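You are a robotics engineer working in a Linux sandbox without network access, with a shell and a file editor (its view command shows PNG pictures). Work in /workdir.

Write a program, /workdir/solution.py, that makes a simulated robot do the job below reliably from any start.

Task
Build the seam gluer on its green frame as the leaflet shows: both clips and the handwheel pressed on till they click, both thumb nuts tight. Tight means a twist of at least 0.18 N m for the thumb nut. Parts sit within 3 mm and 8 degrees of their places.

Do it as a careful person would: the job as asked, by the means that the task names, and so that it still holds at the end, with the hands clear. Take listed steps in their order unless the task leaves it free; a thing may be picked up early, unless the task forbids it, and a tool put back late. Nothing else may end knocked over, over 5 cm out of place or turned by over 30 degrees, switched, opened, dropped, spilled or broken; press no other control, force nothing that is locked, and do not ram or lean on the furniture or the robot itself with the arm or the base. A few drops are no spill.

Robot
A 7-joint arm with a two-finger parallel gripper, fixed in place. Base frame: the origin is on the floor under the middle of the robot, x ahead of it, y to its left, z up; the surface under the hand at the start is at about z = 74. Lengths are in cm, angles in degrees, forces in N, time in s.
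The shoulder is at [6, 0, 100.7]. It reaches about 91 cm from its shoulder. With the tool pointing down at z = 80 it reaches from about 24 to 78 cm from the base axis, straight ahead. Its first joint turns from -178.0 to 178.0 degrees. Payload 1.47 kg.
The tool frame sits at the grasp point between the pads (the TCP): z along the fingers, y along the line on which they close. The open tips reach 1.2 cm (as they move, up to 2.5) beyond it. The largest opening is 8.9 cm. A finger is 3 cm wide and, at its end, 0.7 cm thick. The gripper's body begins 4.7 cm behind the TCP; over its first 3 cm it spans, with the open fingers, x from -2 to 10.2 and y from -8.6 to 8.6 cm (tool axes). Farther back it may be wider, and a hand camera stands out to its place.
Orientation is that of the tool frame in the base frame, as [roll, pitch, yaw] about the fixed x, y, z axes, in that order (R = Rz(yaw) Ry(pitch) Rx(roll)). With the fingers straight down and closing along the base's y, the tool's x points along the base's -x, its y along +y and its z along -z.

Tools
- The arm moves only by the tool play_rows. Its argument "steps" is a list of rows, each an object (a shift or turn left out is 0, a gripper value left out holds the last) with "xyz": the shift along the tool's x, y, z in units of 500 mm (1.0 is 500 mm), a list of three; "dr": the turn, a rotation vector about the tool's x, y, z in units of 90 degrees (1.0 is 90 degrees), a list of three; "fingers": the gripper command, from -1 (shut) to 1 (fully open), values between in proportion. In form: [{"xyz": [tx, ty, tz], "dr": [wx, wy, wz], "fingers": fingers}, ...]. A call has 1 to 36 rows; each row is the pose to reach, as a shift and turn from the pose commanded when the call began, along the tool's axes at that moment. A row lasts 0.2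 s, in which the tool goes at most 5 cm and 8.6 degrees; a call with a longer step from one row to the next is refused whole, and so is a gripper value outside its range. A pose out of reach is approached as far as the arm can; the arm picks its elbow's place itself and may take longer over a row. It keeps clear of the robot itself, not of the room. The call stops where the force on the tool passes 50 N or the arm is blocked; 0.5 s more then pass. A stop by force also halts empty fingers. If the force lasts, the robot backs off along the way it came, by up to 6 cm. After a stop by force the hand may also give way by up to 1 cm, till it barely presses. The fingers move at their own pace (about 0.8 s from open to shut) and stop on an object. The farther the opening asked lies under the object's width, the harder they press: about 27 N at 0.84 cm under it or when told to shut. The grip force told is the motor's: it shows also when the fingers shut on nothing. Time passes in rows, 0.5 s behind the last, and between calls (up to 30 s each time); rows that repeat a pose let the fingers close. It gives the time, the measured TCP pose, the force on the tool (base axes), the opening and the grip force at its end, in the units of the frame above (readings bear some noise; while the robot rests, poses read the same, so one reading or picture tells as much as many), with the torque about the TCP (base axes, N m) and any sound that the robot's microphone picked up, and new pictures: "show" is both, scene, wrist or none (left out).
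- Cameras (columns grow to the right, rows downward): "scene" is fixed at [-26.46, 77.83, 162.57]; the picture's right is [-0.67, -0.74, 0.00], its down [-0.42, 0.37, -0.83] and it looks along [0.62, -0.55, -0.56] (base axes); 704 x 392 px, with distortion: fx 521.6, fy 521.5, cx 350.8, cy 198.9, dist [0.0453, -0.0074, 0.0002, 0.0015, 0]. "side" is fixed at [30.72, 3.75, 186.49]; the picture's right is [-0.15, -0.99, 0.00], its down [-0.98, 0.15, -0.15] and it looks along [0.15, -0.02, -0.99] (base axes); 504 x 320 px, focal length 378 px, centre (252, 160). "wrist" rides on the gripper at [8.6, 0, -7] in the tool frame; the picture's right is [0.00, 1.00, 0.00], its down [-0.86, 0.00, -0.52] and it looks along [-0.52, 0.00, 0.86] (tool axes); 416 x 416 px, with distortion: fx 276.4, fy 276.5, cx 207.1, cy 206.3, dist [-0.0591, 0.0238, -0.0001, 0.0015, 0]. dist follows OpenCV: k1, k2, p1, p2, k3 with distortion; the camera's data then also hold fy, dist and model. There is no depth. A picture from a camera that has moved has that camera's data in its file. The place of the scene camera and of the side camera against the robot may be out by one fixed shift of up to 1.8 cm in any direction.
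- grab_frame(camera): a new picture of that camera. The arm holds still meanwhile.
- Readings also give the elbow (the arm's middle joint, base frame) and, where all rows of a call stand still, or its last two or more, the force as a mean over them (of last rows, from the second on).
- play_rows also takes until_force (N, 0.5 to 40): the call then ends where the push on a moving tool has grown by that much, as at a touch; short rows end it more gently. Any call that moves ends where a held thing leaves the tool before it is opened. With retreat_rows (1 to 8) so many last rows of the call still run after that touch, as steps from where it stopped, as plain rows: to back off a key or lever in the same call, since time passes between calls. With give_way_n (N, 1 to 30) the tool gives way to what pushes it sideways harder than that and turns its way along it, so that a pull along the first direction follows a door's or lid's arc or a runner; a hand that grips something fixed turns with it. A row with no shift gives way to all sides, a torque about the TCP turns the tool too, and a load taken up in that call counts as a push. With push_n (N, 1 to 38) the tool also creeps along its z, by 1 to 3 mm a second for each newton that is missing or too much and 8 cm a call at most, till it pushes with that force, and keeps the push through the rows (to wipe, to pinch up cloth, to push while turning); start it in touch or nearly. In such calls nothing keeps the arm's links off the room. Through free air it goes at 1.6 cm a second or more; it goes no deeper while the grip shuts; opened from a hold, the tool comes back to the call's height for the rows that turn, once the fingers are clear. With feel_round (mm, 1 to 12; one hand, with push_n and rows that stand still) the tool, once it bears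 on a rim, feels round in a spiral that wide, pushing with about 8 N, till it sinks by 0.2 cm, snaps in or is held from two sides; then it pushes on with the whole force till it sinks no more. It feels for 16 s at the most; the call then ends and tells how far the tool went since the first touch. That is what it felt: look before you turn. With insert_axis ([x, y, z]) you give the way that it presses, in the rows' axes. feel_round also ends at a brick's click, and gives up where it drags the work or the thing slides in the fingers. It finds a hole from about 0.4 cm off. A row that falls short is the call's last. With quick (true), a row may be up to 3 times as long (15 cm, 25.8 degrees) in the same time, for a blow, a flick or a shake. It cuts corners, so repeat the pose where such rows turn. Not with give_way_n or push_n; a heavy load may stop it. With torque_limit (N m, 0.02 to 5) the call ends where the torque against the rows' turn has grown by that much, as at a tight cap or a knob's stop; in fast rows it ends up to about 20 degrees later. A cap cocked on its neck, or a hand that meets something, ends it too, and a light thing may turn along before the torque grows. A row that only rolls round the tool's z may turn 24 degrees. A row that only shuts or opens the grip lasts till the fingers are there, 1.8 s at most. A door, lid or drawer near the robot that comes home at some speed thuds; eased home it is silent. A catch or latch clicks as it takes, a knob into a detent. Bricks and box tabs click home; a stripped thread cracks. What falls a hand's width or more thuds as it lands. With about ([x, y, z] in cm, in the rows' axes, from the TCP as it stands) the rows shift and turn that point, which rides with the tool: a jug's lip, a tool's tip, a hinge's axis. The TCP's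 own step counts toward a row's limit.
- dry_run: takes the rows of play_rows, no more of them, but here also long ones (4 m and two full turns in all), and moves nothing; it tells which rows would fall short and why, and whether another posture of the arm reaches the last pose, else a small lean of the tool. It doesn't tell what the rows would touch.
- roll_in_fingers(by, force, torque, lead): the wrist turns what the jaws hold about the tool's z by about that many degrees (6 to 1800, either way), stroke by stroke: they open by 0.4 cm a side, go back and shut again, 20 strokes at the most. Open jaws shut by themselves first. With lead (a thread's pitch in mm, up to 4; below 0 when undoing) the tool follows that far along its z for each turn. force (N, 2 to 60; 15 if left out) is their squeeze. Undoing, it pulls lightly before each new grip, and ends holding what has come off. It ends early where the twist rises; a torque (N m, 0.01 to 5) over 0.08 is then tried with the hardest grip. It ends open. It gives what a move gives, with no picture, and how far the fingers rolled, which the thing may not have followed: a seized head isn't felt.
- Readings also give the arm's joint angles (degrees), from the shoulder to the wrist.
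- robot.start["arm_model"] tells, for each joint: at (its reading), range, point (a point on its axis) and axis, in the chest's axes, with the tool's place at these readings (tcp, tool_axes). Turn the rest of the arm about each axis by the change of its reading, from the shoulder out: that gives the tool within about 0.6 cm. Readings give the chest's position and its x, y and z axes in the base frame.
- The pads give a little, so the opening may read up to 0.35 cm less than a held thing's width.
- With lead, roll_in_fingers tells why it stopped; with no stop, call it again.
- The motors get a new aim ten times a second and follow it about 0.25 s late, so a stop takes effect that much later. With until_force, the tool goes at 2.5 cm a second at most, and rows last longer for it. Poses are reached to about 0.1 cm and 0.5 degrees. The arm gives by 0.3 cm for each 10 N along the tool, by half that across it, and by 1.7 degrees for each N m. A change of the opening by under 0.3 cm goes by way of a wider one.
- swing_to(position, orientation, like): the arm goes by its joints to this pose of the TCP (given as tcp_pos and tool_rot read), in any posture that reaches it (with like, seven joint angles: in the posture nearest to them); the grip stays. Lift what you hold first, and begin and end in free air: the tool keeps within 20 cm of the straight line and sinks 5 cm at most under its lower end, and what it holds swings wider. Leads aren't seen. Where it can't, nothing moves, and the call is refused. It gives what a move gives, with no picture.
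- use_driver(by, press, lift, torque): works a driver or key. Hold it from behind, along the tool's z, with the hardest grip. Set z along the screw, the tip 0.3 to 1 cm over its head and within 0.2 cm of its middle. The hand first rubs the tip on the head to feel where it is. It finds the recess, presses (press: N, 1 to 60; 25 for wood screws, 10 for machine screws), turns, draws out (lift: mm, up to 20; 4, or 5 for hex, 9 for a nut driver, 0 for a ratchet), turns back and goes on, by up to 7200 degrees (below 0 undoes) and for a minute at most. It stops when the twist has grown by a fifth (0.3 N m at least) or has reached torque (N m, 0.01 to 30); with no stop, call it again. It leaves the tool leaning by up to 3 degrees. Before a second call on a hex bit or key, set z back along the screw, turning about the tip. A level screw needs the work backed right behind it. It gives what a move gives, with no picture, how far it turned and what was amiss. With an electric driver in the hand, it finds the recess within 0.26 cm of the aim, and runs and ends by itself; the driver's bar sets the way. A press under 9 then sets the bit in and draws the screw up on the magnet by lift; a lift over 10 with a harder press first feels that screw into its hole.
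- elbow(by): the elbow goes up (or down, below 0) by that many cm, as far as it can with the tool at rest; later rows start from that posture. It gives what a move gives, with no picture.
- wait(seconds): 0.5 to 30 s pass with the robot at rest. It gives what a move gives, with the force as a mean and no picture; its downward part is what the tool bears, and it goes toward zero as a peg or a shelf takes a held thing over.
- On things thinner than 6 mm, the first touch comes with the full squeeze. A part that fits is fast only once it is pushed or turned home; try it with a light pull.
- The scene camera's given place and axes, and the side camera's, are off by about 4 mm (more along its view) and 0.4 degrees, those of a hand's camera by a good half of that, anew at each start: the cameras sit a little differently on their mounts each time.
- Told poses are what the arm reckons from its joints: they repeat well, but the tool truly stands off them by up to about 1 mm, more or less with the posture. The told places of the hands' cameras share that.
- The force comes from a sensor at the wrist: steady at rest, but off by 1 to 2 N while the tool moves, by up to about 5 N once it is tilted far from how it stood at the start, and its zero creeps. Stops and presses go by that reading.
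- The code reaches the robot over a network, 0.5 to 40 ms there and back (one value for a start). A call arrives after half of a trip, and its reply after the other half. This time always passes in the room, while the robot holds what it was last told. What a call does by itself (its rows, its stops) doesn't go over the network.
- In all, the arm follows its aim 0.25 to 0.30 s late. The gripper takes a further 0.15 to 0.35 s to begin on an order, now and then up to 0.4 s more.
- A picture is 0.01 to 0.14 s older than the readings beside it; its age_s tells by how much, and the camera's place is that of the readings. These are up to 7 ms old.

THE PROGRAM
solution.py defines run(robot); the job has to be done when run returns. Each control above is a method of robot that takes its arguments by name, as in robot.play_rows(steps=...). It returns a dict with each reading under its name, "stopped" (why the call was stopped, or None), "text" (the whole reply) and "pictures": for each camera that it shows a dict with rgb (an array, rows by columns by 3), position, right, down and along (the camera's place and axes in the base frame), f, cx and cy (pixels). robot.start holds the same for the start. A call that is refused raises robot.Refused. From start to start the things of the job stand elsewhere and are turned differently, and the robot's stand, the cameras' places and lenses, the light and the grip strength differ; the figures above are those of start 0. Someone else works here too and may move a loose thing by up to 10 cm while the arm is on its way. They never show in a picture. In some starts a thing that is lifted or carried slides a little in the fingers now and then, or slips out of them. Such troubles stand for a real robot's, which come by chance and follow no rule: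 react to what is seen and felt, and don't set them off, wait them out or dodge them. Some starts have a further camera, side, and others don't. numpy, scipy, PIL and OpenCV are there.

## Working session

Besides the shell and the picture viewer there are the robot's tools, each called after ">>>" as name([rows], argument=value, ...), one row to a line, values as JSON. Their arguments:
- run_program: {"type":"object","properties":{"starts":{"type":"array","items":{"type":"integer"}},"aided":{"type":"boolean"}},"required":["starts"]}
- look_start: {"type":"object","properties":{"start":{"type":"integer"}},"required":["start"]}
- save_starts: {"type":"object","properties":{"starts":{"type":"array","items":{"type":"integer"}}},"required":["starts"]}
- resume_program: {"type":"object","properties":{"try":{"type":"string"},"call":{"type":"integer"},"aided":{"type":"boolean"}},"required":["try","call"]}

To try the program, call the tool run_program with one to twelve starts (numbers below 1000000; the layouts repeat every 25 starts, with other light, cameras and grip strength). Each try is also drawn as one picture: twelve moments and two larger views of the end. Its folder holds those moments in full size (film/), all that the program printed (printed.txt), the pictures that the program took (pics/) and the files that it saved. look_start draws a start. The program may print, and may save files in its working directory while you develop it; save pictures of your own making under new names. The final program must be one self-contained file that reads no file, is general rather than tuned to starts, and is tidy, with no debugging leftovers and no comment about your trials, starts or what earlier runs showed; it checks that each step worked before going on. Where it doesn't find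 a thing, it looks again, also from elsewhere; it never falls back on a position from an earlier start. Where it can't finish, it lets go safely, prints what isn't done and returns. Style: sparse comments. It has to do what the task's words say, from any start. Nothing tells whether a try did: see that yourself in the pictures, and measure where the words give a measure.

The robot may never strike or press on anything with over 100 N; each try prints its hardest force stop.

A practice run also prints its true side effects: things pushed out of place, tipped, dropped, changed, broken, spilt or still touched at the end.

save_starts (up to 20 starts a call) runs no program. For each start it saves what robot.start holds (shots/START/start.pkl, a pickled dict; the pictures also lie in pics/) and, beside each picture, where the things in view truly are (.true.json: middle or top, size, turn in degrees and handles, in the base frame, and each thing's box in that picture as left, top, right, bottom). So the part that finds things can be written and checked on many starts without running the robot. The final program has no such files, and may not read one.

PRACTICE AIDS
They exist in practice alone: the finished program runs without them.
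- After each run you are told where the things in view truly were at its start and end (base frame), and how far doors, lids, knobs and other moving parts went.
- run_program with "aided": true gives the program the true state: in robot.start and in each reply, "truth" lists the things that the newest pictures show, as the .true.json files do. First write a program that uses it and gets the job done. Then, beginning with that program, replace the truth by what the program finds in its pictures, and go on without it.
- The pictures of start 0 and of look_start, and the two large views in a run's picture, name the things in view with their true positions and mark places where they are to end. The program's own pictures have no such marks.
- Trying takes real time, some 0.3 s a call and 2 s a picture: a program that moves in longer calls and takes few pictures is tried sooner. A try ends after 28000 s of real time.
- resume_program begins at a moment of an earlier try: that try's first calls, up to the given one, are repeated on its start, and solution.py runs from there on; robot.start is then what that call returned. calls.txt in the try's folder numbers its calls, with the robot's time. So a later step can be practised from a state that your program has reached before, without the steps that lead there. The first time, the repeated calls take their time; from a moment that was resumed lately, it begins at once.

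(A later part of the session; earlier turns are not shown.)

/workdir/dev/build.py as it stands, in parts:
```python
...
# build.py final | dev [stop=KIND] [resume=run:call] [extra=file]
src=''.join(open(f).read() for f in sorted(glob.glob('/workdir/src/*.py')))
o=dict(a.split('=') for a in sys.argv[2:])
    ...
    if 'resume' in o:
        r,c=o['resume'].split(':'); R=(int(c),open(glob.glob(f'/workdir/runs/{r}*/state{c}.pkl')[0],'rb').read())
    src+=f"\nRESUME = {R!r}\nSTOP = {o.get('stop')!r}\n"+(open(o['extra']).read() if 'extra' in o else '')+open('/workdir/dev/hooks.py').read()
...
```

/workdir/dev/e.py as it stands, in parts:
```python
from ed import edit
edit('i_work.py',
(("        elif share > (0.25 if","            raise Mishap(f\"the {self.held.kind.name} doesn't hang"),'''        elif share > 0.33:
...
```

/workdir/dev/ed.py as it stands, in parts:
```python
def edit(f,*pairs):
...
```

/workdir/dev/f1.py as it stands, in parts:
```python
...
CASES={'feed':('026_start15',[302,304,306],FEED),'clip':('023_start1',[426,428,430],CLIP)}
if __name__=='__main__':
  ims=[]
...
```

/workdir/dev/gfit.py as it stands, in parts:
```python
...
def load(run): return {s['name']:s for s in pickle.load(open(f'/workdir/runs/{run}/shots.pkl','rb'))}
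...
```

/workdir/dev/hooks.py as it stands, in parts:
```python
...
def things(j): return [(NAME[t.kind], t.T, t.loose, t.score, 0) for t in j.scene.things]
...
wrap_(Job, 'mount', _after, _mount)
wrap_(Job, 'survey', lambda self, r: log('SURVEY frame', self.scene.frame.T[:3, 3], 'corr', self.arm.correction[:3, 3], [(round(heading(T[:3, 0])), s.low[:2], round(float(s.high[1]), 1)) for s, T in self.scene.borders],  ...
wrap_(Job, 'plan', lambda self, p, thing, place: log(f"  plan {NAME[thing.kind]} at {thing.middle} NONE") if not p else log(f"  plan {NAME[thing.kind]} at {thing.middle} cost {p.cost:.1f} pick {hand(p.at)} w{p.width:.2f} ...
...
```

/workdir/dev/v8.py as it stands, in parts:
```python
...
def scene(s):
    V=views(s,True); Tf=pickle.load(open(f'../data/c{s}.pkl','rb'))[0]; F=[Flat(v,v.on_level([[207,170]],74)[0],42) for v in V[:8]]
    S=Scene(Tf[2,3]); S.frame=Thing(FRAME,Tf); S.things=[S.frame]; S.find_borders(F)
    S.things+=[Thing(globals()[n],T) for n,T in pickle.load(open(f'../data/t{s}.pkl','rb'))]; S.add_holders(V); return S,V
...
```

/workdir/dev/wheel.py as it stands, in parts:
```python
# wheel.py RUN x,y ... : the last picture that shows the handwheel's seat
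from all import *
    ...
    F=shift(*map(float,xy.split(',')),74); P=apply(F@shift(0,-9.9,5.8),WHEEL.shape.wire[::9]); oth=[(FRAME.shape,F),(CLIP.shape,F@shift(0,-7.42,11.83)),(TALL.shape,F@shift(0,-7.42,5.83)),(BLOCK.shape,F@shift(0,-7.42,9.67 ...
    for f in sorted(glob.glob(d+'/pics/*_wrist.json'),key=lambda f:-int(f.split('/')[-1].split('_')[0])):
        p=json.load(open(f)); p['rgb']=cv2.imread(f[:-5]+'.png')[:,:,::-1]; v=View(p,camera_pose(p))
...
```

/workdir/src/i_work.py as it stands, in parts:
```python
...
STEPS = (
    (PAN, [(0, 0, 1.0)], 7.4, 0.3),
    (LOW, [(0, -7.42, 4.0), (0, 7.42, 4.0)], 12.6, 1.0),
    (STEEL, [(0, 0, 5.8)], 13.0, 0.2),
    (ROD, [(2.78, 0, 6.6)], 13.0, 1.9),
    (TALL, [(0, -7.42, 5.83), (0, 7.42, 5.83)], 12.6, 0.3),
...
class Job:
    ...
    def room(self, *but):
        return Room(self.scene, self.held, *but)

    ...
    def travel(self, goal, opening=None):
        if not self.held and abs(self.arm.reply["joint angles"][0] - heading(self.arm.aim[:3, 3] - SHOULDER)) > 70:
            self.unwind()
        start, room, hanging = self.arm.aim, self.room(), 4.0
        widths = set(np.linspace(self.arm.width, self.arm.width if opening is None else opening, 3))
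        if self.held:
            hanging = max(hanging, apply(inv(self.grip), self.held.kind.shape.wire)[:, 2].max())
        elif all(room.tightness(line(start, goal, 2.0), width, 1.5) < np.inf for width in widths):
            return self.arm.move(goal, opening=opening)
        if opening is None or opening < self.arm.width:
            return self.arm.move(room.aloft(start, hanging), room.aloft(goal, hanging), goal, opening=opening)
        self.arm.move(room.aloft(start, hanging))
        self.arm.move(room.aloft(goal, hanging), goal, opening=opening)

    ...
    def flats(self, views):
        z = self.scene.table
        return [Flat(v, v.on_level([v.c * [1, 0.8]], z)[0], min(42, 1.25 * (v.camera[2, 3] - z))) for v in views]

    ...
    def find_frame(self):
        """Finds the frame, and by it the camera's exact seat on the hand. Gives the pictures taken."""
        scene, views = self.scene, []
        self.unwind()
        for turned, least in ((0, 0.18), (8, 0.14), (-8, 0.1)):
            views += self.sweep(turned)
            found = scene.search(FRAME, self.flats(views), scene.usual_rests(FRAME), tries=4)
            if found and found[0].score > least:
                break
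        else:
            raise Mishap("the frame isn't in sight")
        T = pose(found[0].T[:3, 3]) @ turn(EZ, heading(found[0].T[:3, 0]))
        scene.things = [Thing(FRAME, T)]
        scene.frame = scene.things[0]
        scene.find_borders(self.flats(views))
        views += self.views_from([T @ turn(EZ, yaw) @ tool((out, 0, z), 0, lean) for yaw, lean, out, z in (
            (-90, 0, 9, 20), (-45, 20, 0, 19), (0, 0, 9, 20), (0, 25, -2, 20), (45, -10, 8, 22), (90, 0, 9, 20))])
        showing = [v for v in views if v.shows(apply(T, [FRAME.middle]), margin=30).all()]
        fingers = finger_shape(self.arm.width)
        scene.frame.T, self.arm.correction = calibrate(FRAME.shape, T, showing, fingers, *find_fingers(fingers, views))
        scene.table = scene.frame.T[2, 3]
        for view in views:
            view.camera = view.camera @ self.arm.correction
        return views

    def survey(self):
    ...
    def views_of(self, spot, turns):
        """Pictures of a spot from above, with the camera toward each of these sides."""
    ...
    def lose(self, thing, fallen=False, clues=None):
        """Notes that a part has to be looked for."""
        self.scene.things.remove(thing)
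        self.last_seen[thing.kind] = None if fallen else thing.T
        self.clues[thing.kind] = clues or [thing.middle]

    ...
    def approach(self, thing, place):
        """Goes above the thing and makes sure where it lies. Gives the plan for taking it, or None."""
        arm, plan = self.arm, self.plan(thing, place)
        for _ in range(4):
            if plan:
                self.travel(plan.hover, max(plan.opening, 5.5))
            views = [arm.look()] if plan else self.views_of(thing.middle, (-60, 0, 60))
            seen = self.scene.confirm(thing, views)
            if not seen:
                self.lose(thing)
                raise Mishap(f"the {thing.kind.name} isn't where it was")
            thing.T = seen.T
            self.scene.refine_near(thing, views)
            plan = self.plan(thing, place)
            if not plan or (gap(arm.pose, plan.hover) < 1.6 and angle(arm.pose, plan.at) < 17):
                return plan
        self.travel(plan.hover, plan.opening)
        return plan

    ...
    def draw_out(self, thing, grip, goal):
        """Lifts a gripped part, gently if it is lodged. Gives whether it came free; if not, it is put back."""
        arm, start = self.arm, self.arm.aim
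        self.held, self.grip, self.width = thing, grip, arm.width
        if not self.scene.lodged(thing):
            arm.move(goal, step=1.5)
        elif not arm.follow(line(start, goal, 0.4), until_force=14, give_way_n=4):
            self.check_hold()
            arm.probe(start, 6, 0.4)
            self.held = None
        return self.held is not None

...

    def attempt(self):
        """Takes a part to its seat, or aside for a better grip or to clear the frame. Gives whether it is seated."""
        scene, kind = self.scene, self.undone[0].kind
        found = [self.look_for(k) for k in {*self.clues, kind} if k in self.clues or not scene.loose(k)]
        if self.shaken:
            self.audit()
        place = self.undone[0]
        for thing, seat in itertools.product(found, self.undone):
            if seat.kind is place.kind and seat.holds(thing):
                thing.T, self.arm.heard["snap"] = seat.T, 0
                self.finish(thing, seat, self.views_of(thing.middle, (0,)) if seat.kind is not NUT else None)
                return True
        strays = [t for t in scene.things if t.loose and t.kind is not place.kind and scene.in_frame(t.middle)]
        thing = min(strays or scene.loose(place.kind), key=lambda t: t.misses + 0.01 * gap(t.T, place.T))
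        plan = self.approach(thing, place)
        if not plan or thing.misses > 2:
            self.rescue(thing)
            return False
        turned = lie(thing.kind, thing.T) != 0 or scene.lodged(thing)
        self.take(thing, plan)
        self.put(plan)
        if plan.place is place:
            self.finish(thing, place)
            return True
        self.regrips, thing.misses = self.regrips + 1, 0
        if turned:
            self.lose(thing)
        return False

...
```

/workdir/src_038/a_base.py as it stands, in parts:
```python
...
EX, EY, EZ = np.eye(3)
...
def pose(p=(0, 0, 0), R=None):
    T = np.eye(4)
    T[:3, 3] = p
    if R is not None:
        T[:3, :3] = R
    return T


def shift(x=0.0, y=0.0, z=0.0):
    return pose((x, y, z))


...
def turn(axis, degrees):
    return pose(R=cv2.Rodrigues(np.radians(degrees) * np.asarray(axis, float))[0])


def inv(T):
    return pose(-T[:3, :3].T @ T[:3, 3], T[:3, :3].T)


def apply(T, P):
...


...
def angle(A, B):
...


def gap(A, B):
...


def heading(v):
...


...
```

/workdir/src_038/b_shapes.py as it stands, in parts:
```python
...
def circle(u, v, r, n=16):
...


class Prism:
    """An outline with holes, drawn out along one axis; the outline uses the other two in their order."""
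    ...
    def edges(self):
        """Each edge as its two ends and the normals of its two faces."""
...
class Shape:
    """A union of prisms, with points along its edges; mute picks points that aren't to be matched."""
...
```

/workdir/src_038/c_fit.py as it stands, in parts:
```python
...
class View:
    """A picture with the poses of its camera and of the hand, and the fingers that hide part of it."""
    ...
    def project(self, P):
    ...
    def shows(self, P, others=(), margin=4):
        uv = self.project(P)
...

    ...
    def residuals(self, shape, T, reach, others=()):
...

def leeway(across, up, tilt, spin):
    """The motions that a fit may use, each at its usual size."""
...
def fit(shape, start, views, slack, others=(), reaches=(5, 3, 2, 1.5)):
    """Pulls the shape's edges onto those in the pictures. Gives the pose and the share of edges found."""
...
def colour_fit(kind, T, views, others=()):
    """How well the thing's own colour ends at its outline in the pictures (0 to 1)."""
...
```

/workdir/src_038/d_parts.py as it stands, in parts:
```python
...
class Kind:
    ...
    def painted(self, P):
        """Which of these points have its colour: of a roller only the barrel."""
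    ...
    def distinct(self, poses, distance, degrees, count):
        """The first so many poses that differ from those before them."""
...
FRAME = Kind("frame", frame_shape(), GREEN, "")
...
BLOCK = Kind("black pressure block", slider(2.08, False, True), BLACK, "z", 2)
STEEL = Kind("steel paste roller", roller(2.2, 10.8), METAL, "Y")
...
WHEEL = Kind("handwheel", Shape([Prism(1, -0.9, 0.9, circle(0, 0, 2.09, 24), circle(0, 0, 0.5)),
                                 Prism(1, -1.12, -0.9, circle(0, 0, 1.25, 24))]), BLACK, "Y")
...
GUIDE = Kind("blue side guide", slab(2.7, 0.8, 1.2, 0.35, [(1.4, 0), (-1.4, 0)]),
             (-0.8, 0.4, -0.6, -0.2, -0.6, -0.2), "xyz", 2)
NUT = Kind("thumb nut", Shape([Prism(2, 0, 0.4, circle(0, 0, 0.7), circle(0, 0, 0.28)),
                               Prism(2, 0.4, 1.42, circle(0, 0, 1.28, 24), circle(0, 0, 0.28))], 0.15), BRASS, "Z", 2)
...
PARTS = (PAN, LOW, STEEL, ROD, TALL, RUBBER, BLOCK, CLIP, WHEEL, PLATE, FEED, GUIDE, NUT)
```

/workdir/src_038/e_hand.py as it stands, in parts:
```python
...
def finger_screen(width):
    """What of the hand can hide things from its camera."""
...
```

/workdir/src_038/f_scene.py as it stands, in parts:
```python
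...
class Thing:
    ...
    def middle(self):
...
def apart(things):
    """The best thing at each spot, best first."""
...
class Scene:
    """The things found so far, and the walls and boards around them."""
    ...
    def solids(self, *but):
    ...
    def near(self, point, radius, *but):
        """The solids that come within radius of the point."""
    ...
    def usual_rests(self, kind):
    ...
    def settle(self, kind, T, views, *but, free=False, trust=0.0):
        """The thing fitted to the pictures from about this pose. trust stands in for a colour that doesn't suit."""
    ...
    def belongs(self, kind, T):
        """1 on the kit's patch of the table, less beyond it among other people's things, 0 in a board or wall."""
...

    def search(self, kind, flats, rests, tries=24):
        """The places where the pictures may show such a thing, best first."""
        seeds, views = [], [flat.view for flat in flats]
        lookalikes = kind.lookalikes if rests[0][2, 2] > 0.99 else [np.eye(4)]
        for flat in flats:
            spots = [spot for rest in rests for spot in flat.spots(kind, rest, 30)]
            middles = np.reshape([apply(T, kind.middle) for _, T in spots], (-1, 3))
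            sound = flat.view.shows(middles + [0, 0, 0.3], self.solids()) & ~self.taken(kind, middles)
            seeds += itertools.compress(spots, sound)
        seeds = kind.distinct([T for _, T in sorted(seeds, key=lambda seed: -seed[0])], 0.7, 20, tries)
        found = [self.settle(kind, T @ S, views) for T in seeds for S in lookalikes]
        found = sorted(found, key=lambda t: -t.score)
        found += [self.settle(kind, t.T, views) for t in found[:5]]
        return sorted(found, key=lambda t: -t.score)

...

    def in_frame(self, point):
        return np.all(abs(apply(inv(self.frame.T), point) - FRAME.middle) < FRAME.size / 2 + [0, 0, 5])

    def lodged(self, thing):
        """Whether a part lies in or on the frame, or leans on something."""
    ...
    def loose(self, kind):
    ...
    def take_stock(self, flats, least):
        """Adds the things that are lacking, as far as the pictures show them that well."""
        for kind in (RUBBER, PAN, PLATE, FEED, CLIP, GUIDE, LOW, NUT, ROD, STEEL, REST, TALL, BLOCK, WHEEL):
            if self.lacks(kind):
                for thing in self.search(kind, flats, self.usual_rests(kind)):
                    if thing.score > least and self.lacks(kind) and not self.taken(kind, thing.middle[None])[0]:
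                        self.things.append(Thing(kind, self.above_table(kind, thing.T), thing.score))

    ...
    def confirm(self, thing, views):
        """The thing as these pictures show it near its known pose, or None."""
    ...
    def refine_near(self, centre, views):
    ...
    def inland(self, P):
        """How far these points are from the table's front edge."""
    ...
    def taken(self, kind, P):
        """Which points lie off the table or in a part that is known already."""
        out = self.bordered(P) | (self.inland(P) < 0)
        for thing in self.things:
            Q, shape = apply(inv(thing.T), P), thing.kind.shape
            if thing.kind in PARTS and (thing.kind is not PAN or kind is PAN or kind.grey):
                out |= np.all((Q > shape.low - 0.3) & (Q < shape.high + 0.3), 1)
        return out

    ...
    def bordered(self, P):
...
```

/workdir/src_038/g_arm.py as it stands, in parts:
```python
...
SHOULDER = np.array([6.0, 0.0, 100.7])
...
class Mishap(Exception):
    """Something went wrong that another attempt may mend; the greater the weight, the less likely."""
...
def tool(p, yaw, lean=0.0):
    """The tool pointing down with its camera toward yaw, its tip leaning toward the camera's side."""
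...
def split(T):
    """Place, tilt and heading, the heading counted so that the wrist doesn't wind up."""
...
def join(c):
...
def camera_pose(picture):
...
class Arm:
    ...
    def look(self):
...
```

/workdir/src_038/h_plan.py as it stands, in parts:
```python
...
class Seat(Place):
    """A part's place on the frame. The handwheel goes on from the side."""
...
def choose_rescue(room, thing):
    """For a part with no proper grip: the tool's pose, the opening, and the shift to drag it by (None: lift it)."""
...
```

View /workdir/out/m.png

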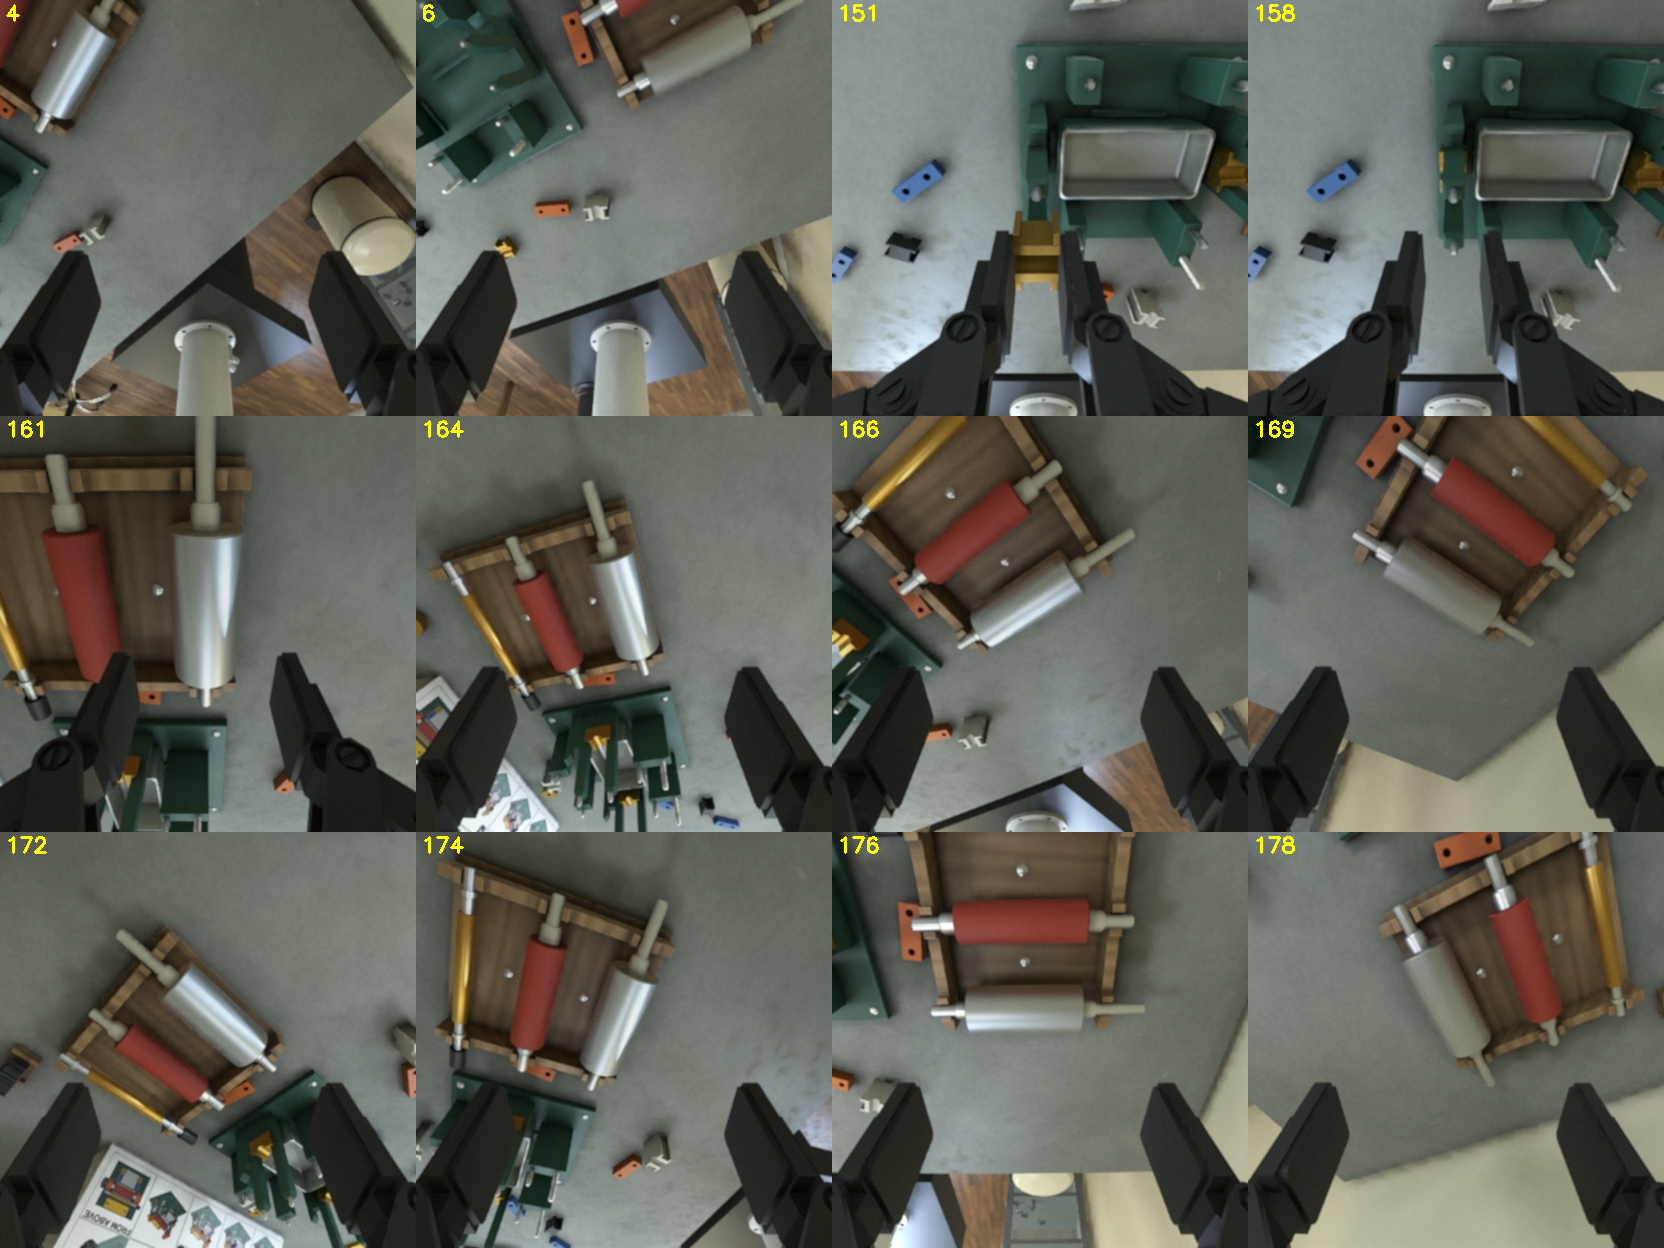

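```bash
cd /workdir/dev; head -12 truth.py; cat > replay.py <<'E'
import sys,glob,json,pickle,time
exec(''.join(open(f).read() for f in sorted(glob.glob('/workdir/src/*.py'))))
np.set_printoptions(precision=2,suppress=True,linewidth=200)
NAME={v:n for n,v in list(globals().items()) if isinstance(v,Kind) and n.isupper()}
def rundir(r): return glob.glob(f'/workdir/runs/{r}*')[0]
def pic(r,n):
    f=f'{rundir(r)}/pics/{n:03d}_wrist'; p=json.load(open(f+'.json')); p['rgb']=cv2.imread(f+'.png')[:,:,::-1]; return p
def numbers(r): return sorted(int(f.split('/')[-1].split('_')[0]) for f in glob.glob(rundir(r)+'/pics/*_wrist.json'))
MOUNT=pose((8.6,0,-7),np.array([[0,1,0],[-0.857,0,-0.515],[-0.515,0,0.857]]).T)
U,_,V=np.linalg.svd(MOUNT[:3,:3]); MOUNT[:3,:3]=U@V
def reply(T,w): return dict(tcp_pos=T[:3,3],tool_rot=Rotation.from_matrix(T[:3,:3]).as_euler('xyz',degrees=True),gripper_width=w,contact_force=[0,0,0],stopped=None,text='',**{'joint angles':[heading(T[:3,3]-SHOULDER)]*7})
class Fake:
    Refused=KeyError
    def __init__(s,r):
        s.r,s.ns=r,numbers(r); p=pic(r,s.ns.pop(0)); s.T=camera_pose(p)@inv(MOUNT); s.start=dict(reply(s.T,8.88),pictures=dict(wrist=p))
    def play_rows(s,steps,**k):
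        q=steps[-1]; s.T=s.job.arm.aim@pose(np.array(q['xyz'])*50,cv2.Rodrigues(np.array(q['dr'])*np.pi/2)[0]); return reply(s.T,8.88)
    def swing_to(s,position,**k): s.T=tool(position,0); return reply(s.T,8.88)
    def grab_frame(s,camera):
        s.n=s.ns.pop(0); p=pic(s.r,s.n); s.off=gap(camera_pose(p)@inv(MOUNT),s.T); return dict(pictures=dict(wrist=p))
def surveyed(r):
    f=f'/tmp/sv_{r}.pkl'
    if not glob.glob(f):
        F=Fake(r); j=F.job=Job(F); j.survey(); print('last picture',F.n,'off',F.off)
        pickle.dump(dict(things=[(NAME[t.kind],t.T,t.score) for t in j.scene.things],borders=[(s.prisms[0].lo,s.prisms[0].hi,s.prisms[0].rings[0],T) for s,T in j.scene.borders],table=j.scene.table,correction=j.arm.correction),open(f,'wb'))
    D=pickle.load(open(f,'rb')); S=Scene(D['table']); S.borders=[(Shape([Prism(1,a,b,ring)],99),T) for a,b,ring,T in D['borders']]
    S.things=[Thing(globals()[n],T,sc) for n,T,sc in D['things']]; S.frame=S.things[0]
    def view(n,w=8.9):
        p=pic(r,n); c=camera_pose(p); return View(p,c@D['correction'],c@inv(MOUNT),finger_screen(w))
    return S,view
if __name__=='__main__':
    S,view=surveyed(sys.argv[1])
    for t in S.things: print(NAME[t.kind],t.middle,f'{t.score:.2f}',round(heading(t.T[:3,1])))
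E
export OMP_NUM_THREADS=1; (python replay.py 038_start25 > /tmp/a.txt 2>&1 & python replay.py 038_start22 > /tmp/b.txt 2>&1; wait); cat /tmp/a.txt /tmp/b.txt
```

```text
from gfit import *
import time
for f in ('d_parts','e_hand','f_scene','g_arm','h_plan','i_work'): exec(compile(open(f'/workdir/src/{f}.py').read(),f,'exec'))
def data(s): return pickle.load(open(f'/workdir/data/s{s}.pkl','rb'))
def toolpose(p): return pose(p['tcp'],Rotation.from_euler('xyz',p['rot'],degrees=True).as_matrix())
def views(s,cal=False):
    P,st,_=data(s); m0=inv(reading_pose(st))@told(st['pictures']['wrist']); M=pickle.load(open(f'/workdir/data/c{s}.pkl','rb'))[1] if cal else np.eye(4)
    return [View(p,told(p)@M,told(p)@inv(m0),finger_screen(round(p['w'],1))) for p in P]
def truepose(k,o):
    yaw=o['yaw']+(90 if k not in (STEEL,RUBBER,ROD,NUT) else 0)
    return pose(o['centre'])@turn(EZ,yaw)@pose(-k.middle)
def truths(s):
last picture 66 off 4.683995824016085
FRAME [56.14 -6.66 80.35] 1.00 90
RUBBER [ 56.85 -30.17  77.7 ] 0.67 90
PAN [66.02 18.94 75.96] 0.59 -98
PLATE [68.77 35.66 74.62] 0.80 86
FEED [53.22 36.34 75.92] 0.76 90
CLIP [39.26 -5.82 74.82] 0.77 158
CLIP [ 55.84 -20.24  74.88] 0.75 -100
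GUIDE [42.91 24.22 74.75] 0.76 -131
GUIDE [53.81 12.23 74.73] 0.71 -147
LOW [81.5  21.28 75.03] 0.69 114
LOW [36.59  4.98 75.06] 0.62 84
NUT [72.06  3.03 74.91] 0.74 87
NUT [ 72.97 -32.96  74.82] 0.71 92
STEEL [ 49.37 -31.27  77.56] 0.58 90
REST [57.39 36.33 74.84] 0.74 90
TALL [68.4  -3.23 76.08] 0.72 -176
TALL [ 37.24 -12.2   76.1 ] 0.64 159
RACK [ 56.62 -30.15  75.48] 0.48 90
ROD [ 63.38 -29.11  77.49] 0.61 90
WHEEL [ 71.22 -41.49  76.2 ] 0.52 90
CRADLE [ 71.22 -41.38  74.7 ] 1.00 90
last picture 63 off 65.39154000441872
FRAME [56.16 -6.72 80.37] 1.00 90
RUBBER [ 56.86 -30.25  77.68] 0.66 90
PAN [71.35 -8.6  75.94] 0.70 -112
PLATE [63.98 32.32 75.78] 0.86 -95
FEED [51.55 36.26 75.83] 0.82 91
CLIP [ 73.67 -20.82  74.89] 0.77 150
CLIP [ 75.88 -32.3   74.85] 0.75 -118
GUIDE [62.83 19.   74.75] 0.78 176
GUIDE [60.27  8.52 74.76] 0.77 -116
LOW [27.39 26.76 75.02] 0.76 148
LOW [40.67 -5.56 75.11] 0.68 99
NUT [ 69.57 -27.11  74.93] 0.79 90
NUT [ 56.8  -17.87  74.86] 0.75 89
ROD [ 63.39 -29.21  77.54] 0.60 90
STEEL [ 49.39 -31.32  77.53] 0.56 90
REST [57.5  36.19 74.88] 0.73 90
TALL [53.11 15.43 76.08] 0.67 167
TALL [73.44 36.26 76.16] 0.67 160
WHEEL [ 71.15 -41.47  76.37] 0.60 91
RACK [ 56.63 -30.22  75.49] 0.54 90
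CRADLE [ 71.15 -41.36  74.72] 1.00 91
```

```bash
cd /workdir/dev; grep -A22 SURVEY ../runs/034_start20/log.txt | cut -c1-100 | tail -12; cat > r1.py <<'E'
from replay import *
r=sys.argv[1]; S,view=surveyed(r); j=Job(Fake(r)); j.scene=S
V=[view(n) for n in numbers(r) if 0<n<=63]
fl=j.flats(V)
for t in apart(S.search(BLOCK,fl,S.usual_rests(BLOCK)))[:5]:
    others=S.near(t.middle,12)
    vs=[v for v in V if v.shows(t.middle[None]+[0,0,1.5],others).all()]
    print(t.middle,round(t.score,2),'colour',round(colour_fit(BLOCK,t.T,vs,others),2),S.belongs(BLOCK,t.T),S.taken(BLOCK,t.middle[None]))
for p in eval(sys.argv[2]):
    for v in V:
        if v.shows(np.array([p]),S.solids()).all():
            u=v.project(np.array(p)).astype(int); print(p,v.tint[u[1],u[0]],v.rgb[u[1],u[0]],np.median(v.rgb.reshape(-1,3),0))
E
export OMP_NUM_THREADS=1; (python r1.py 038_start25 "[(46.1,15.5,76.1)]" > /tmp/a.txt 2>&1 & python r1.py 038_start22 "[(55.2,22,76.1)]" > /tmp/b.txt 2>&1; wait); cat /tmp/a.txt /tmp/b.txt
```

```text
     LOW [53.47 34.5  74.95] 0.79
     NUT [46.28 -0.72 74.81] 0.80
     NUT [ 45.69 -10.63  74.81] 0.77
     ROD [ 68.38 -19.06  77.44] 0.65
     STEEL [ 54.35 -21.21  77.4 ] 0.64
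     REST [62.37 46.33 74.71] 0.79
     TALL [63.02 16.58 75.97] 0.81
     TALL [77.8  11.2  75.91] 0.78
     BLOCK [41.62 17.34 75.11] 0.77
     BLOCK [60.65 32.01 75.04] 0.73
     WHEEL [ 76.2  -31.28  76.4 ] 0.63
     RACK [ 61.68 -20.06  75.47] 0.45
[19.3  14.65 75.03] 0.25 colour 1.0 1.0 [False]
[19.24  9.26 75.01] 0.24 colour 1.0 1.0 [False]
[18.97 19.93 75.08] 0.24 colour 0.85 1.0 [ True]
[69.   16.12 75.16] 0.24 colour 1.0 1.0 [False]
[69.32 19.17 75.14] 0.22 colour 1.0 1.0 [False]
(46.1, 15.5, 76.1) [-0.54  0.01 -0.02] [73. 77. 77.] [102. 105.  99.]
(46.1, 15.5, 76.1) [-0.69  0.01 -0.04] [62. 65. 67.] [122. 131. 127.]
(46.1, 15.5, 76.1) [-0.79  0.02 -0.03] [54. 57. 58.] [128. 135. 130.]
(46.1, 15.5, 76.1) [-0.79  0.03 -0.01] [56. 59. 59.] [135. 144. 142.]
(46.1, 15.5, 76.1) [-0.59  0.01 -0.06] [78. 83. 88.] [134. 145. 141.]
(46.1, 15.5, 76.1) [-0.28 -0.02 -0.06] [102. 110. 112.] [95. 99. 92.]
(46.1, 15.5, 76.1) [-0.31  0.02 -0.01] [ 96. 102.  99.] [87. 88. 81.]
(46.1, 15.5, 76.1) [-0.34 -0.02 -0.07] [ 97. 105. 109.] [116. 121. 115.]
[18.99 17.73 75.12] 0.26 colour 1.0 1.0 [False]
[19.35 14.49 75.06] 0.24 colour 1.0 1.0 [False]
[19.33 11.05 75.06] 0.24 colour 1.0 1.0 [False]
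[19.18  4.4  75.08] 0.23 colour 1.0 1.0 [False]
[19.21  1.13 75.09] 0.21 colour 1.0 1.0 [False]
(55.2, 22, 76.1) [-0.36 -0.02 -0.07] [108. 110. 116.] [127. 127. 122.]
(55.2, 22, 76.1) [-0.46  0.02 -0.06] [84. 82. 86.] [129. 128. 123.]
(55.2, 22, 76.1) [-0.71  0.02 -0.07] [76. 74. 78.] [151. 150. 145.]
(55.2, 22, 76.1) [-0.65  0.03 -0.04] [69. 67. 68.] [146. 145. 143.]
(55.2, 22, 76.1) [-0.38  0.01 -0.07] [100.  99. 104.] [140. 140. 134.]
(55.2, 22, 76.1) [-0.39 -0.   -0.07] [87. 87. 92.] [114. 116. 113.]
(55.2, 22, 76.1) [-0.31 -0.02 -0.07] [115. 118. 123.] [118. 116. 110.]
(55.2, 22, 76.1) [-0.41 -0.02 -0.05] [ 98. 100. 102.] [140. 139. 134.]
(55.2, 22, 76.1) [-0.37  0.01 -0.08] [88. 87. 93.] [126. 125. 121.]
```

```bash
cd /workdir/dev; grep -n "TABLE_FRONT\|KIT_DEPTH" ../src_027/*.py ../src_028/*.py ../src_034/*.py | cut -c1-200; cat > r1.py <<'E'
from replay import *
r=sys.argv[1]; S,view=surveyed(r); j=Job(Fake(r)); j.scene=S
V=[view(n) for n in numbers(r) if 0<n<=63]
fl=j.flats(V); kind=BLOCK; seeds=[]
for flat in fl:
    spots=flat.spots(kind,S.usual_rests(kind)[0],30)
    middles = np.reshape([apply(T, kind.middle) for _, T in spots], (-1, 3))
    sound = flat.view.shows(middles + [0, 0, 0.3], S.solids()) & ~S.taken(kind, middles)
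    seeds += itertools.compress(spots, sound)
seeds.sort(key=lambda s:-s[0]); sc={id(T):s for s,T in seeds}
for T in kind.distinct([T for _,T in seeds],0.7,20,45): print(T[:2,3],round(float(sc[id(T)]),2),end='; ')
print()
E
export OMP_NUM_THREADS=1; (python r1.py 038_start25 > /tmp/a.txt 2>&1 & python r1.py 038_start22  > /tmp/b.txt 2>&1; wait); cat /tmp/a.txt /tmp/b.txt
```

```text
../src_027/f_scene.py:5:TABLE_FRONT, KIT_REACH, CRADLE_LIFT = 35, 51, 0.44
../src_027/f_scene.py:166:        P = apply(self.frame.T, np.mgrid[3 - TABLE_FRONT:TABLE_FRONT:3, 3 - KIT_REACH:KIT_REACH + 1:3, 1:2].reshape(3, -1).T)
../src_027/f_scene.py:234:            out |= apply(inv(self.frame.T), P)[:, 0] < -TABLE_FRONT
../src_028/f_scene.py:5:TABLE_FRONT, KIT_REACH, CRADLE_LIFT = 35, 51, 0.44
../src_028/f_scene.py:214:        P = apply(self.frame.T, np.mgrid[3 - TABLE_FRONT:TABLE_FRONT:3, 3 - KIT_REACH:KIT_REACH + 1:3, 1:2].reshape(3, -1).T)
../src_028/f_scene.py:282:            out |= apply(inv(self.frame.T), P)[:, 0] < -TABLE_FRONT
../src_034/f_scene.py:5:TABLE_FRONT, KIT_REACH, CRADLE_LIFT = 35, 51, 0.44
../src_034/f_scene.py:216:        P = apply(self.frame.T, np.mgrid[3 - TABLE_FRONT:TABLE_FRONT:3, 3 - KIT_REACH:KIT_REACH + 1:3, 1:2].reshape(3, -1).T)
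../src_034/f_scene.py:291:            out |= apply(inv(self.frame.T), P)[:, 0] < -TABLE_FRONT
[19.46 13.43] 0.62; [19.46 12.18] 0.62; [19.46 10.43] 0.61; [19.46  5.93] 0.61; [19.46  8.93] 0.61; [19.31 18.94] 0.6; [19.37  0.13] 0.6; [19.37  1.13] 0.6; [19.31 11.44] 0.6; [19.37  4.13] 0.59; [19.31 16.69] 0.59; [ 19.37 -11.37] 0.59; [19.37 14.38] 0.59; [19.37  6.88] 0.59; [19.08  4.99] 0.58; [19.46 -9.07] 0.58; [19.46 -6.32] 0.57; [19.46 -1.82] 0.57; [19.46 -4.32] 0.57; [19.08 -0.76] 0.55; [19.31 -2.81] 0.55; [69.64 18.98] 0.5; [69.14 15.48] 0.49; [58.67 53.61] 0.49; [66.36 -4.91] 0.48; [69.77 18.05] 0.46; [53.58 29.24] 0.46; [45.92 15.61] 0.44; [69.52 16.3 ] 0.43; [69.5  17.39] 0.42; [66.25 -3.36] 0.42; [87.36 20.84] 0.42; [59.07 55.9 ] 0.42; [ 78.92 -26.12] 0.4; [66.4  -1.93] 0.4; [66.36 -2.95] 0.4; [ 78.05 -26.17] 0.4; [81.17 36.36] 0.38; [60.02 52.8 ] 0.37; [61.02 52.05] 0.37; [58.17 56.11] 0.37; [ 59.92 -39.6 ] 0.37; [ 58.37 -17.12] 0.36; [47.41 14.2 ] 0.35; [60.27 53.8 ] 0.35; 
[19.63  8.67] 0.6; [19.63 10.92] 0.6; [19.63  3.92] 0.59; [19.63  1.17] 0.59; [19.63  2.17] 0.59; [19.63  5.92] 0.59; [ 19.63 -11.58] 0.58; [19.63 -1.83] 0.58; [19.63 -4.83] 0.58; [19.63 -3.83] 0.58; [19.63 -9.08] 0.58; [19.63 -7.08] 0.58; [19.36  4.65] 0.57; [19.75 14.8 ] 0.57; [19.75 16.8 ] 0.56; [19.75 18.05] 0.56; [18.99 11.94] 0.56; [19.75  9.55] 0.56; [19.11  2.65] 0.56; [18.99 14.94] 0.56; [19.75 11.8 ] 0.56; [18.99 20.19] 0.55; [18.99 13.69] 0.55; [19.75 -0.45] 0.54; [19.92 12.92] 0.54; [19.36 -3.1 ] 0.53; [74.72 -9.97] 0.53; [18.99 -0.31] 0.52; [51.11 28.9 ] 0.48; [47.46  8.19] 0.45; [ 54.33 -18.53] 0.45; [ 74.4  -11.24] 0.45; [ 69.12 -14.46] 0.44; [ 53.65 -17.8 ] 0.43; [ 84.22 -28.97] 0.43; [55.24 22.19] 0.43; [55.4  36.16] 0.42; [52.81 13.45] 0.42; [ 66.58 -10.28] 0.41; [ 81.15 -28.49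] 0.41; [48.71  6.94] 0.4; [ 87.37 -29.46] 0.4; [58.65 55.91] 0.4; [ 83.65 -27.74] 0.39; [ 62.65 -17.8 ] 0.39; 
```

```bash
cd /workdir/dev; cat > r2.py <<'E'
from replay import *
r='038_start25'; S,view=surveyed(r)
t=S.loose(STEEL)[0]
for n,w in ((161,5.9),(164,8.9),(166,8.9),(169,8.9),(172,8.9),(174,8.9),(176,8.9),(178,8.9)):
    v=view(n,w); others=S.near(t.middle,12,t)
    T,share=fit(STEEL.shape,t.T,[v],leeway(0.5,0.3,0.2,8),others,(11,5,3,2,1.5))
    T2,share2=fit(STEEL.shape,t.T,[v],leeway(0.5,0.3,0.2,8),others,(3,2,1.5))
    c=S.confirm(t,[v])
    k,uv,normal,outline=v.edges(STEEL.shape,T,others); outline&=STEEL.painted(STEEL.shape.P[k])
    tint=cv2.remap(v.tint,np.float32([uv[outline]+s*normal[outline] for s in (2,-2)]),None,cv2.INTER_LINEAR)
    print(n,'share %.2f %.2f colour %.2f'%(share,share2,colour_fit(STEEL,T,[v],others)),(T-t.T)[:3,3],c and round(c.score,2),np.median(tint,1).ravel())
v=view(161,5.9); im=cv2.resize(v.picture['rgb'][:,:,::-1].copy(),None,fx=3,fy=3)
P,normal,off,wt,outline=v.residuals(STEEL.shape,S.settle(STEEL,t.T,[v],t).T,1.5,S.near(t.middle,12,t))
for p,w in zip(v.project(P),wt): cv2.circle(im,tuple(((p+.5)*3).astype(int)),2,(0,int(255*w),int(255*(1-w))),-1)
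cv2.imwrite('/workdir/out/m.png',im[:1000,300:1000])
E
OMP_NUM_THREADS=1 python r2.py
```

```text
161 share 0.40 0.39 colour 1.00 [0.11 0.03 0.02] None [-0.43  0.13  0.1  -0.34  0.06  0.03]
164 share 0.53 0.53 colour 1.00 [0.09 0.02 0.  ] 0.54 [-0.46  0.15  0.12 -0.27  0.1   0.03]
166 share 0.54 0.53 colour 1.00 [ 0.03  0.05 -0.03] 0.54 [-0.25  0.05  0.05 -0.23  0.05  0.05]
169 share 0.58 0.58 colour 1.00 [-0.04 -0.03 -0.06] 0.58 [-0.09  0.02  0.04 -0.15  0.04  0.03]
172 share 0.63 0.62 colour 1.00 [ 0.11  0.03 -0.01] 0.63 [-0.5   0.17  0.13 -0.3   0.14  0.09]
174 share 0.48 0.48 colour 1.00 [0.02 0.05 0.  ] 0.48 [-0.47  0.13  0.07 -0.32  0.06  0.04]
176 share 0.53 0.53 colour 1.00 [-0.05 -0.   -0.08] 0.53 [-0.09  0.02 -0.01 -0.1   0.01 -0.02]
178 share 0.56 0.56 colour 1.00 [-0.04 -0.02 -0.06] 0.56 [-0.22  0.02  0.03 -0.44  0.11  0.07]
```

View /workdir/out/m.png

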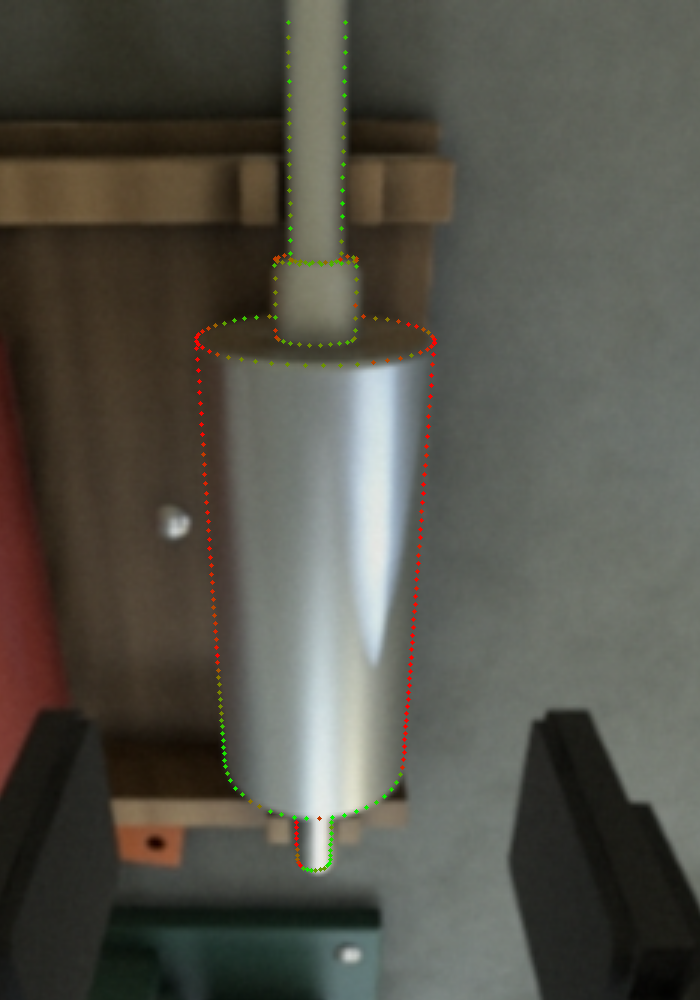

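```bash
cd /workdir/dev; python - <<'E'
from ed import edit
edit('f_scene.py',('''        out = self.bordered(P) | (self.inland(P) < 0)
''','''        out = self.bordered(P) | (self.inland(P) < 2.5)
'''),('''"""Which points lie off the table or in a part that is known already."""''','''"""Which points lie off the table, on its edge or in a part that is known already."""'''),
('''                for thing in self.search(kind, flats, self.usual_rests(kind)):
''','''                for thing in self.search(kind, flats, self.usual_rests(kind), 24 if least > 0.5 else 60):
'''),('''    def search(self, kind, flats, rests, tries=24):''','''    def search(self, kind, flats, rests, tries):'''),
('''    def in_frame(self, point):
        return np.all(abs(apply(inv(self.frame.T), point) - FRAME.middle) < FRAME.size / 2 + [0, 0, 5])
''','''    def in_frame(self, point, margin=0.0):
        return np.all(abs(apply(inv(self.frame.T), point) - FRAME.middle) < FRAME.size / 2 + [margin, margin, 5])
'''))
edit('h_plan.py',('''        if not self.scene.lodged(thing):
            return [(0.0, up)]
''','''        if not (self.scene.lodged(thing) or self.scene.in_frame(thing.middle, 4.5)):
            return [(0.0, up)]
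'''))
edit('i_work.py',('''            views = [arm.look()] if plan else self.views_of(thing.middle, (-60, 0, 60))
            seen = self.scene.confirm(thing, views)
            if not seen:
                self.lose(thing)
                raise Mishap(f"the {thing.kind.name} isn't where it was")
            thing.T = seen.T
            self.scene.refine_near(thing, views)
            plan = self.plan(thing, place)
            if not plan or (gap(arm.pose, plan.hover) < 1.6 and angle(arm.pose, plan.at) < 17):
                return plan
        self.travel(plan.hover, plan.opening)
''','''            views = [arm.look()] if plan else []
            plain = views and self.scene.confirm(thing, views)
            if not plain:
                views += self.views_of(thing.middle, (-60, 0, 60))
            seen = plain or self.scene.confirm(thing, views)
            if not seen:
                self.lose(thing)
                raise Mishap(f"the {thing.kind.name} isn't where it was")
            thing.T = seen.T
            self.scene.refine_near(thing, views)
            plan = self.plan(thing, place)
            if not plan or (gap(arm.pose, plan.hover) < 1.6 and angle(arm.pose, plan.at) < 17):
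                return plan
            if not plain and len(views) > 3:
                break
        self.travel(plan.hover, plan.opening)
'''))
E
cat > r3.py <<'E'
from replay import *
r='038_start22'; S,view=surveyed(r); F=S.frame.T
kind=globals()[sys.argv[1]]; upto=sys.argv[2] if len(sys.argv)>2 else sys.argv[1]
S.things=[t for t in S.things if t.kind not in PARTS]
for k,seats,mouth,drop in STEPS:
    if NAME[k]==upto: break
    for s in seats: t=Thing(k,F@shift(*s)); t.loose=False; S.things.append(t)
k,seats,mouth,drop=[s for s in STEPS if s[0] is kind][0]; seat=Seat(kind,F@shift(*seats[0]),mouth+1-seats[0][2],drop)
j=Job(Fake(r)); j.scene=S
for y in (-10.5,-11.2,-12.3,-13.8,10.5,11.5):
    out=[]
    for x in (-5,-3,-1.5,0,1.5,3,5):
        for yaw in ((0,) if kind is NUT else (0,30)):
            t=Thing(kind,F@shift(x,y+np.sign(y)*yaw/30,0)@turn(EZ,yaw)); S.things.append(t); t0=time.time()
            p=j.plan(t,seat); S.things.remove(t)
            out.append(f"{'-':>14}" if not p else f"{'D' if p.place is seat else 'S'}{p.cost:4.1f} l{np.degrees(np.arccos(-p.at[2,2])):2.0f} w{np.degrees(np.arccos(min((p.hover-p.at)[2,3]/7,1))):2.0f} {time.time()-t0:.0f}")
    print(f'{y:5}',' | '.join(out),flush=True)
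E
export OMP_NUM_THREADS=1; (timeout 280 python r3.py NUT > /tmp/a.txt 2>&1 & timeout 280 python r3.py GUIDE  > /tmp/b.txt 2>&1; wait); cat /tmp/a.txt /tmp/b.txt
```

```text
-10.5 D 2.9 l22 w20 9 | D 3.5 l22 w40 11 | D 4.1 l22 w40 11 | D 4.3 l30 w40 15 | D 4.0 l22 w40 12 | D 3.4 l22 w20 13 | D 2.8 l22 w20 10
-11.2 D 2.3 l22 w20 13 | D 2.3 l22 w20 7 | D 2.7 l22 w20 9 | D 2.6 l22 w40 11 | D 2.5 l22 w20 9 | D 2.4 l22 w20 11 | D 2.2 l22 w20 11
-12.3 D 1.3 l22 w20 4 | D 1.6 l13 w20 4 | D 1.6 l13 w20 4 | D 1.3 l22 w20 2 | D 1.6 l13 w20 3 | D 1.6 l13 w20 4 | D 1.3 l22 w20 4
-13.8 D 1.1 l 0 w 0 1 | D 1.9 l13 w 0 3 | D 2.0 l13 w 0 4 | D 1.5 l13 w 0 3 | D 2.0 l13 w 0 3 | D 1.9 l13 w 0 4 | D 1.1 l 0 w 0 1
 10.5 D 1.7 l22 w 0 6 | D 2.8 l22 w 0 10 | D 2.9 l22 w20 12 | D 2.9 l22 w20 12 | D 2.9 l22 w20 11 | D 2.1 l22 w20 7 | D 2.8 l22 w20 11
-10.5              - | D 3.6 l13 w 0 4 |              - | D 5.0 l22 w20 5 | S 7.3 l30 w40 6 | S 7.4 l22 w40 12 | S 3.9 l22 w20 6 | S11.5 l38 w20 14 | S 7.3 l30 w40 7 | S 5.7 l22 w20 10 |              - | S 4.9 l22 w 0 9 |              - | S 3.7 l13 w 0 7
-11.2 D 3.6 l 6 w 0 5 | D 4.2 l13 w 0 5 | D 6.2 l13 w20 6 | D 4.5 l13 w20 5 | S 3.8 l13 w20 6 |              - | S 2.9 l22 w20 6 |              - | S 3.8 l13 w20 6 | S 6.5 l22 w20 8 | S 4.2 l13 w20 7 | S 6.5 l22 w 0 13 | D 5.5 l13 w 0 3 | S 4.9 l13 w 0 8
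```

```bash
cd /workdir/dev; cat > r4.py <<'E'
from replay import *
r='038_start22'; S,view=surveyed(r); F=S.frame.T
kind=globals()[sys.argv[1]]; upto=sys.argv[2]
S.things=[t for t in S.things if t.kind not in PARTS]
for k,seats,mouth,drop in STEPS:
    if NAME[k]==upto: break
    for s in seats: t=Thing(k,F@shift(*s)); t.loose=False; S.things.append(t)
k,seats,mouth,drop=[s for s in STEPS if s[0] is kind][0]; seat=Seat(kind,F@shift(*seats[0]),mouth+1-seats[0][2],drop)
j=Job(Fake(r)); j.scene=S
for x,y,yaw in eval(sys.argv[3]):
    t=Thing(kind,F@shift(x,y,0)@turn(EZ,yaw)); S.things.append(t); t0=time.time()
    p=j.plan(t,seat); t1=time.time()
    w=None if p else choose_rescue(j.room(t),t)
    S.things.remove(t)
    print(x,y,yaw,p and f"{'D' if p.place is seat else 'S'}{p.cost:4.1f} l{np.degrees(np.arccos(-p.at[2,2])):2.0f}",w and ((inv(F)@w[0])[:3,3],np.degrees(split(w[0])[3:5]).round(),w[1],w[2]),f'{t1-t0:.0f} {time.time()-t1:.0f}',flush=True)
E
export OMP_NUM_THREADS=1; (timeout 200 python r4.py GUIDE GUIDE "[(-5,-10.5,0),(3,-10.5,0),(-1.5,-12.2,30),(0,-12.2,30),(0,-12.3,90)]" > /tmp/a.txt 2>&1 & timeout 200 python r4.py GUIDE PAN "[(-5,-10.5,0),(3,-10.5,0),(-1.5,-12.2,30),(0,-12.2,30),(0,-12.3,90)]"  > /tmp/b.txt 2>&1; wait); cat /tmp/a.txt /tmp/b.txt
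```

```text
-5 -10.5 0 None (array([ -5.72, -11.75,   2.97]), array([13., -8.]), np.float64(6.2767123502451705), None) 11 7
3 -10.5 0 None (array([  3.72, -11.75,   2.97]), array([13.,  8.]), np.float64(6.276463836866472), None) 10 7
-1.5 -12.2 30 None (array([ -1.56, -12.44,   2.97]), array([14., -4.]), np.float64(5.75007472837848), None) 17 7
0 -12.2 30 None (array([  0.  , -12.45,   2.97]), array([15., -0.]), np.float64(6.276717945710902), None) 15 8
0 -12.3 90 D 5.4 l13 None 3 0
-5 -10.5 0 D 1.6 l13 None 2 0
3 -10.5 0 D 2.0 l22 None 1 0
-1.5 -12.2 30 D 4.5 l22 None 6 0
0 -12.2 30 D 5.3 l22 None 3 0
0 -12.3 90 D 1.1 l13 None 0 0
```

```bash
cd /workdir/dev; python - <<'E'
from ed import edit
edit('i_work.py',('''    def attempt(self):
''','''    def in_the_way(self, thing):
        """Whether a part lies in the frame, or where the handwheel will bar the way to it."""
        reaches = [np.linalg.norm((thing.middle - seat.T[:3, 3])[:2]) for seat in self.undone if seat.kind is WHEEL]
        return self.scene.in_frame(thing.middle) or (thing.kind in (GUIDE, NUT) and min(reaches, default=np.inf) < 4.5)

    def attempt(self):
'''),('''t.kind is not place.kind and scene.in_frame(t.middle)]''','''t.kind is not place.kind and self.in_the_way(t)]'''))
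E
cat > mkstate.py <<'E'
from replay import *
S,view=surveyed('038_start22'); F=S.frame.T; D=pickle.load(open('/tmp/sv_038_start22.pkl','rb'))
things=[(NAME[t.kind],t.T,t.loose,t.score,0) for t in S.things if t.kind not in PARTS or t.kind is NUT]
for k,seats,*_ in STEPS[:-1]:
    things+=[(NAME[k],F@shift(*s),False,1.0,0) for s in seats]
pickle.dump(dict(things=things,borders=D['borders'],table=D['table'],mount=MOUNT,correction=D['correction']),open('/workdir/runs/038_start22/state388.pkl','wb'))
E
python mkstate.py; cat > x3.py <<'E'

LIMIT = 1500
def PREP(job):
    def tighten(self, nut): raise SystemExit
    Job.tighten = tighten
E
python build.py dev resume=038_start22:388 extra=x3.py
```

```text
(no output)
```

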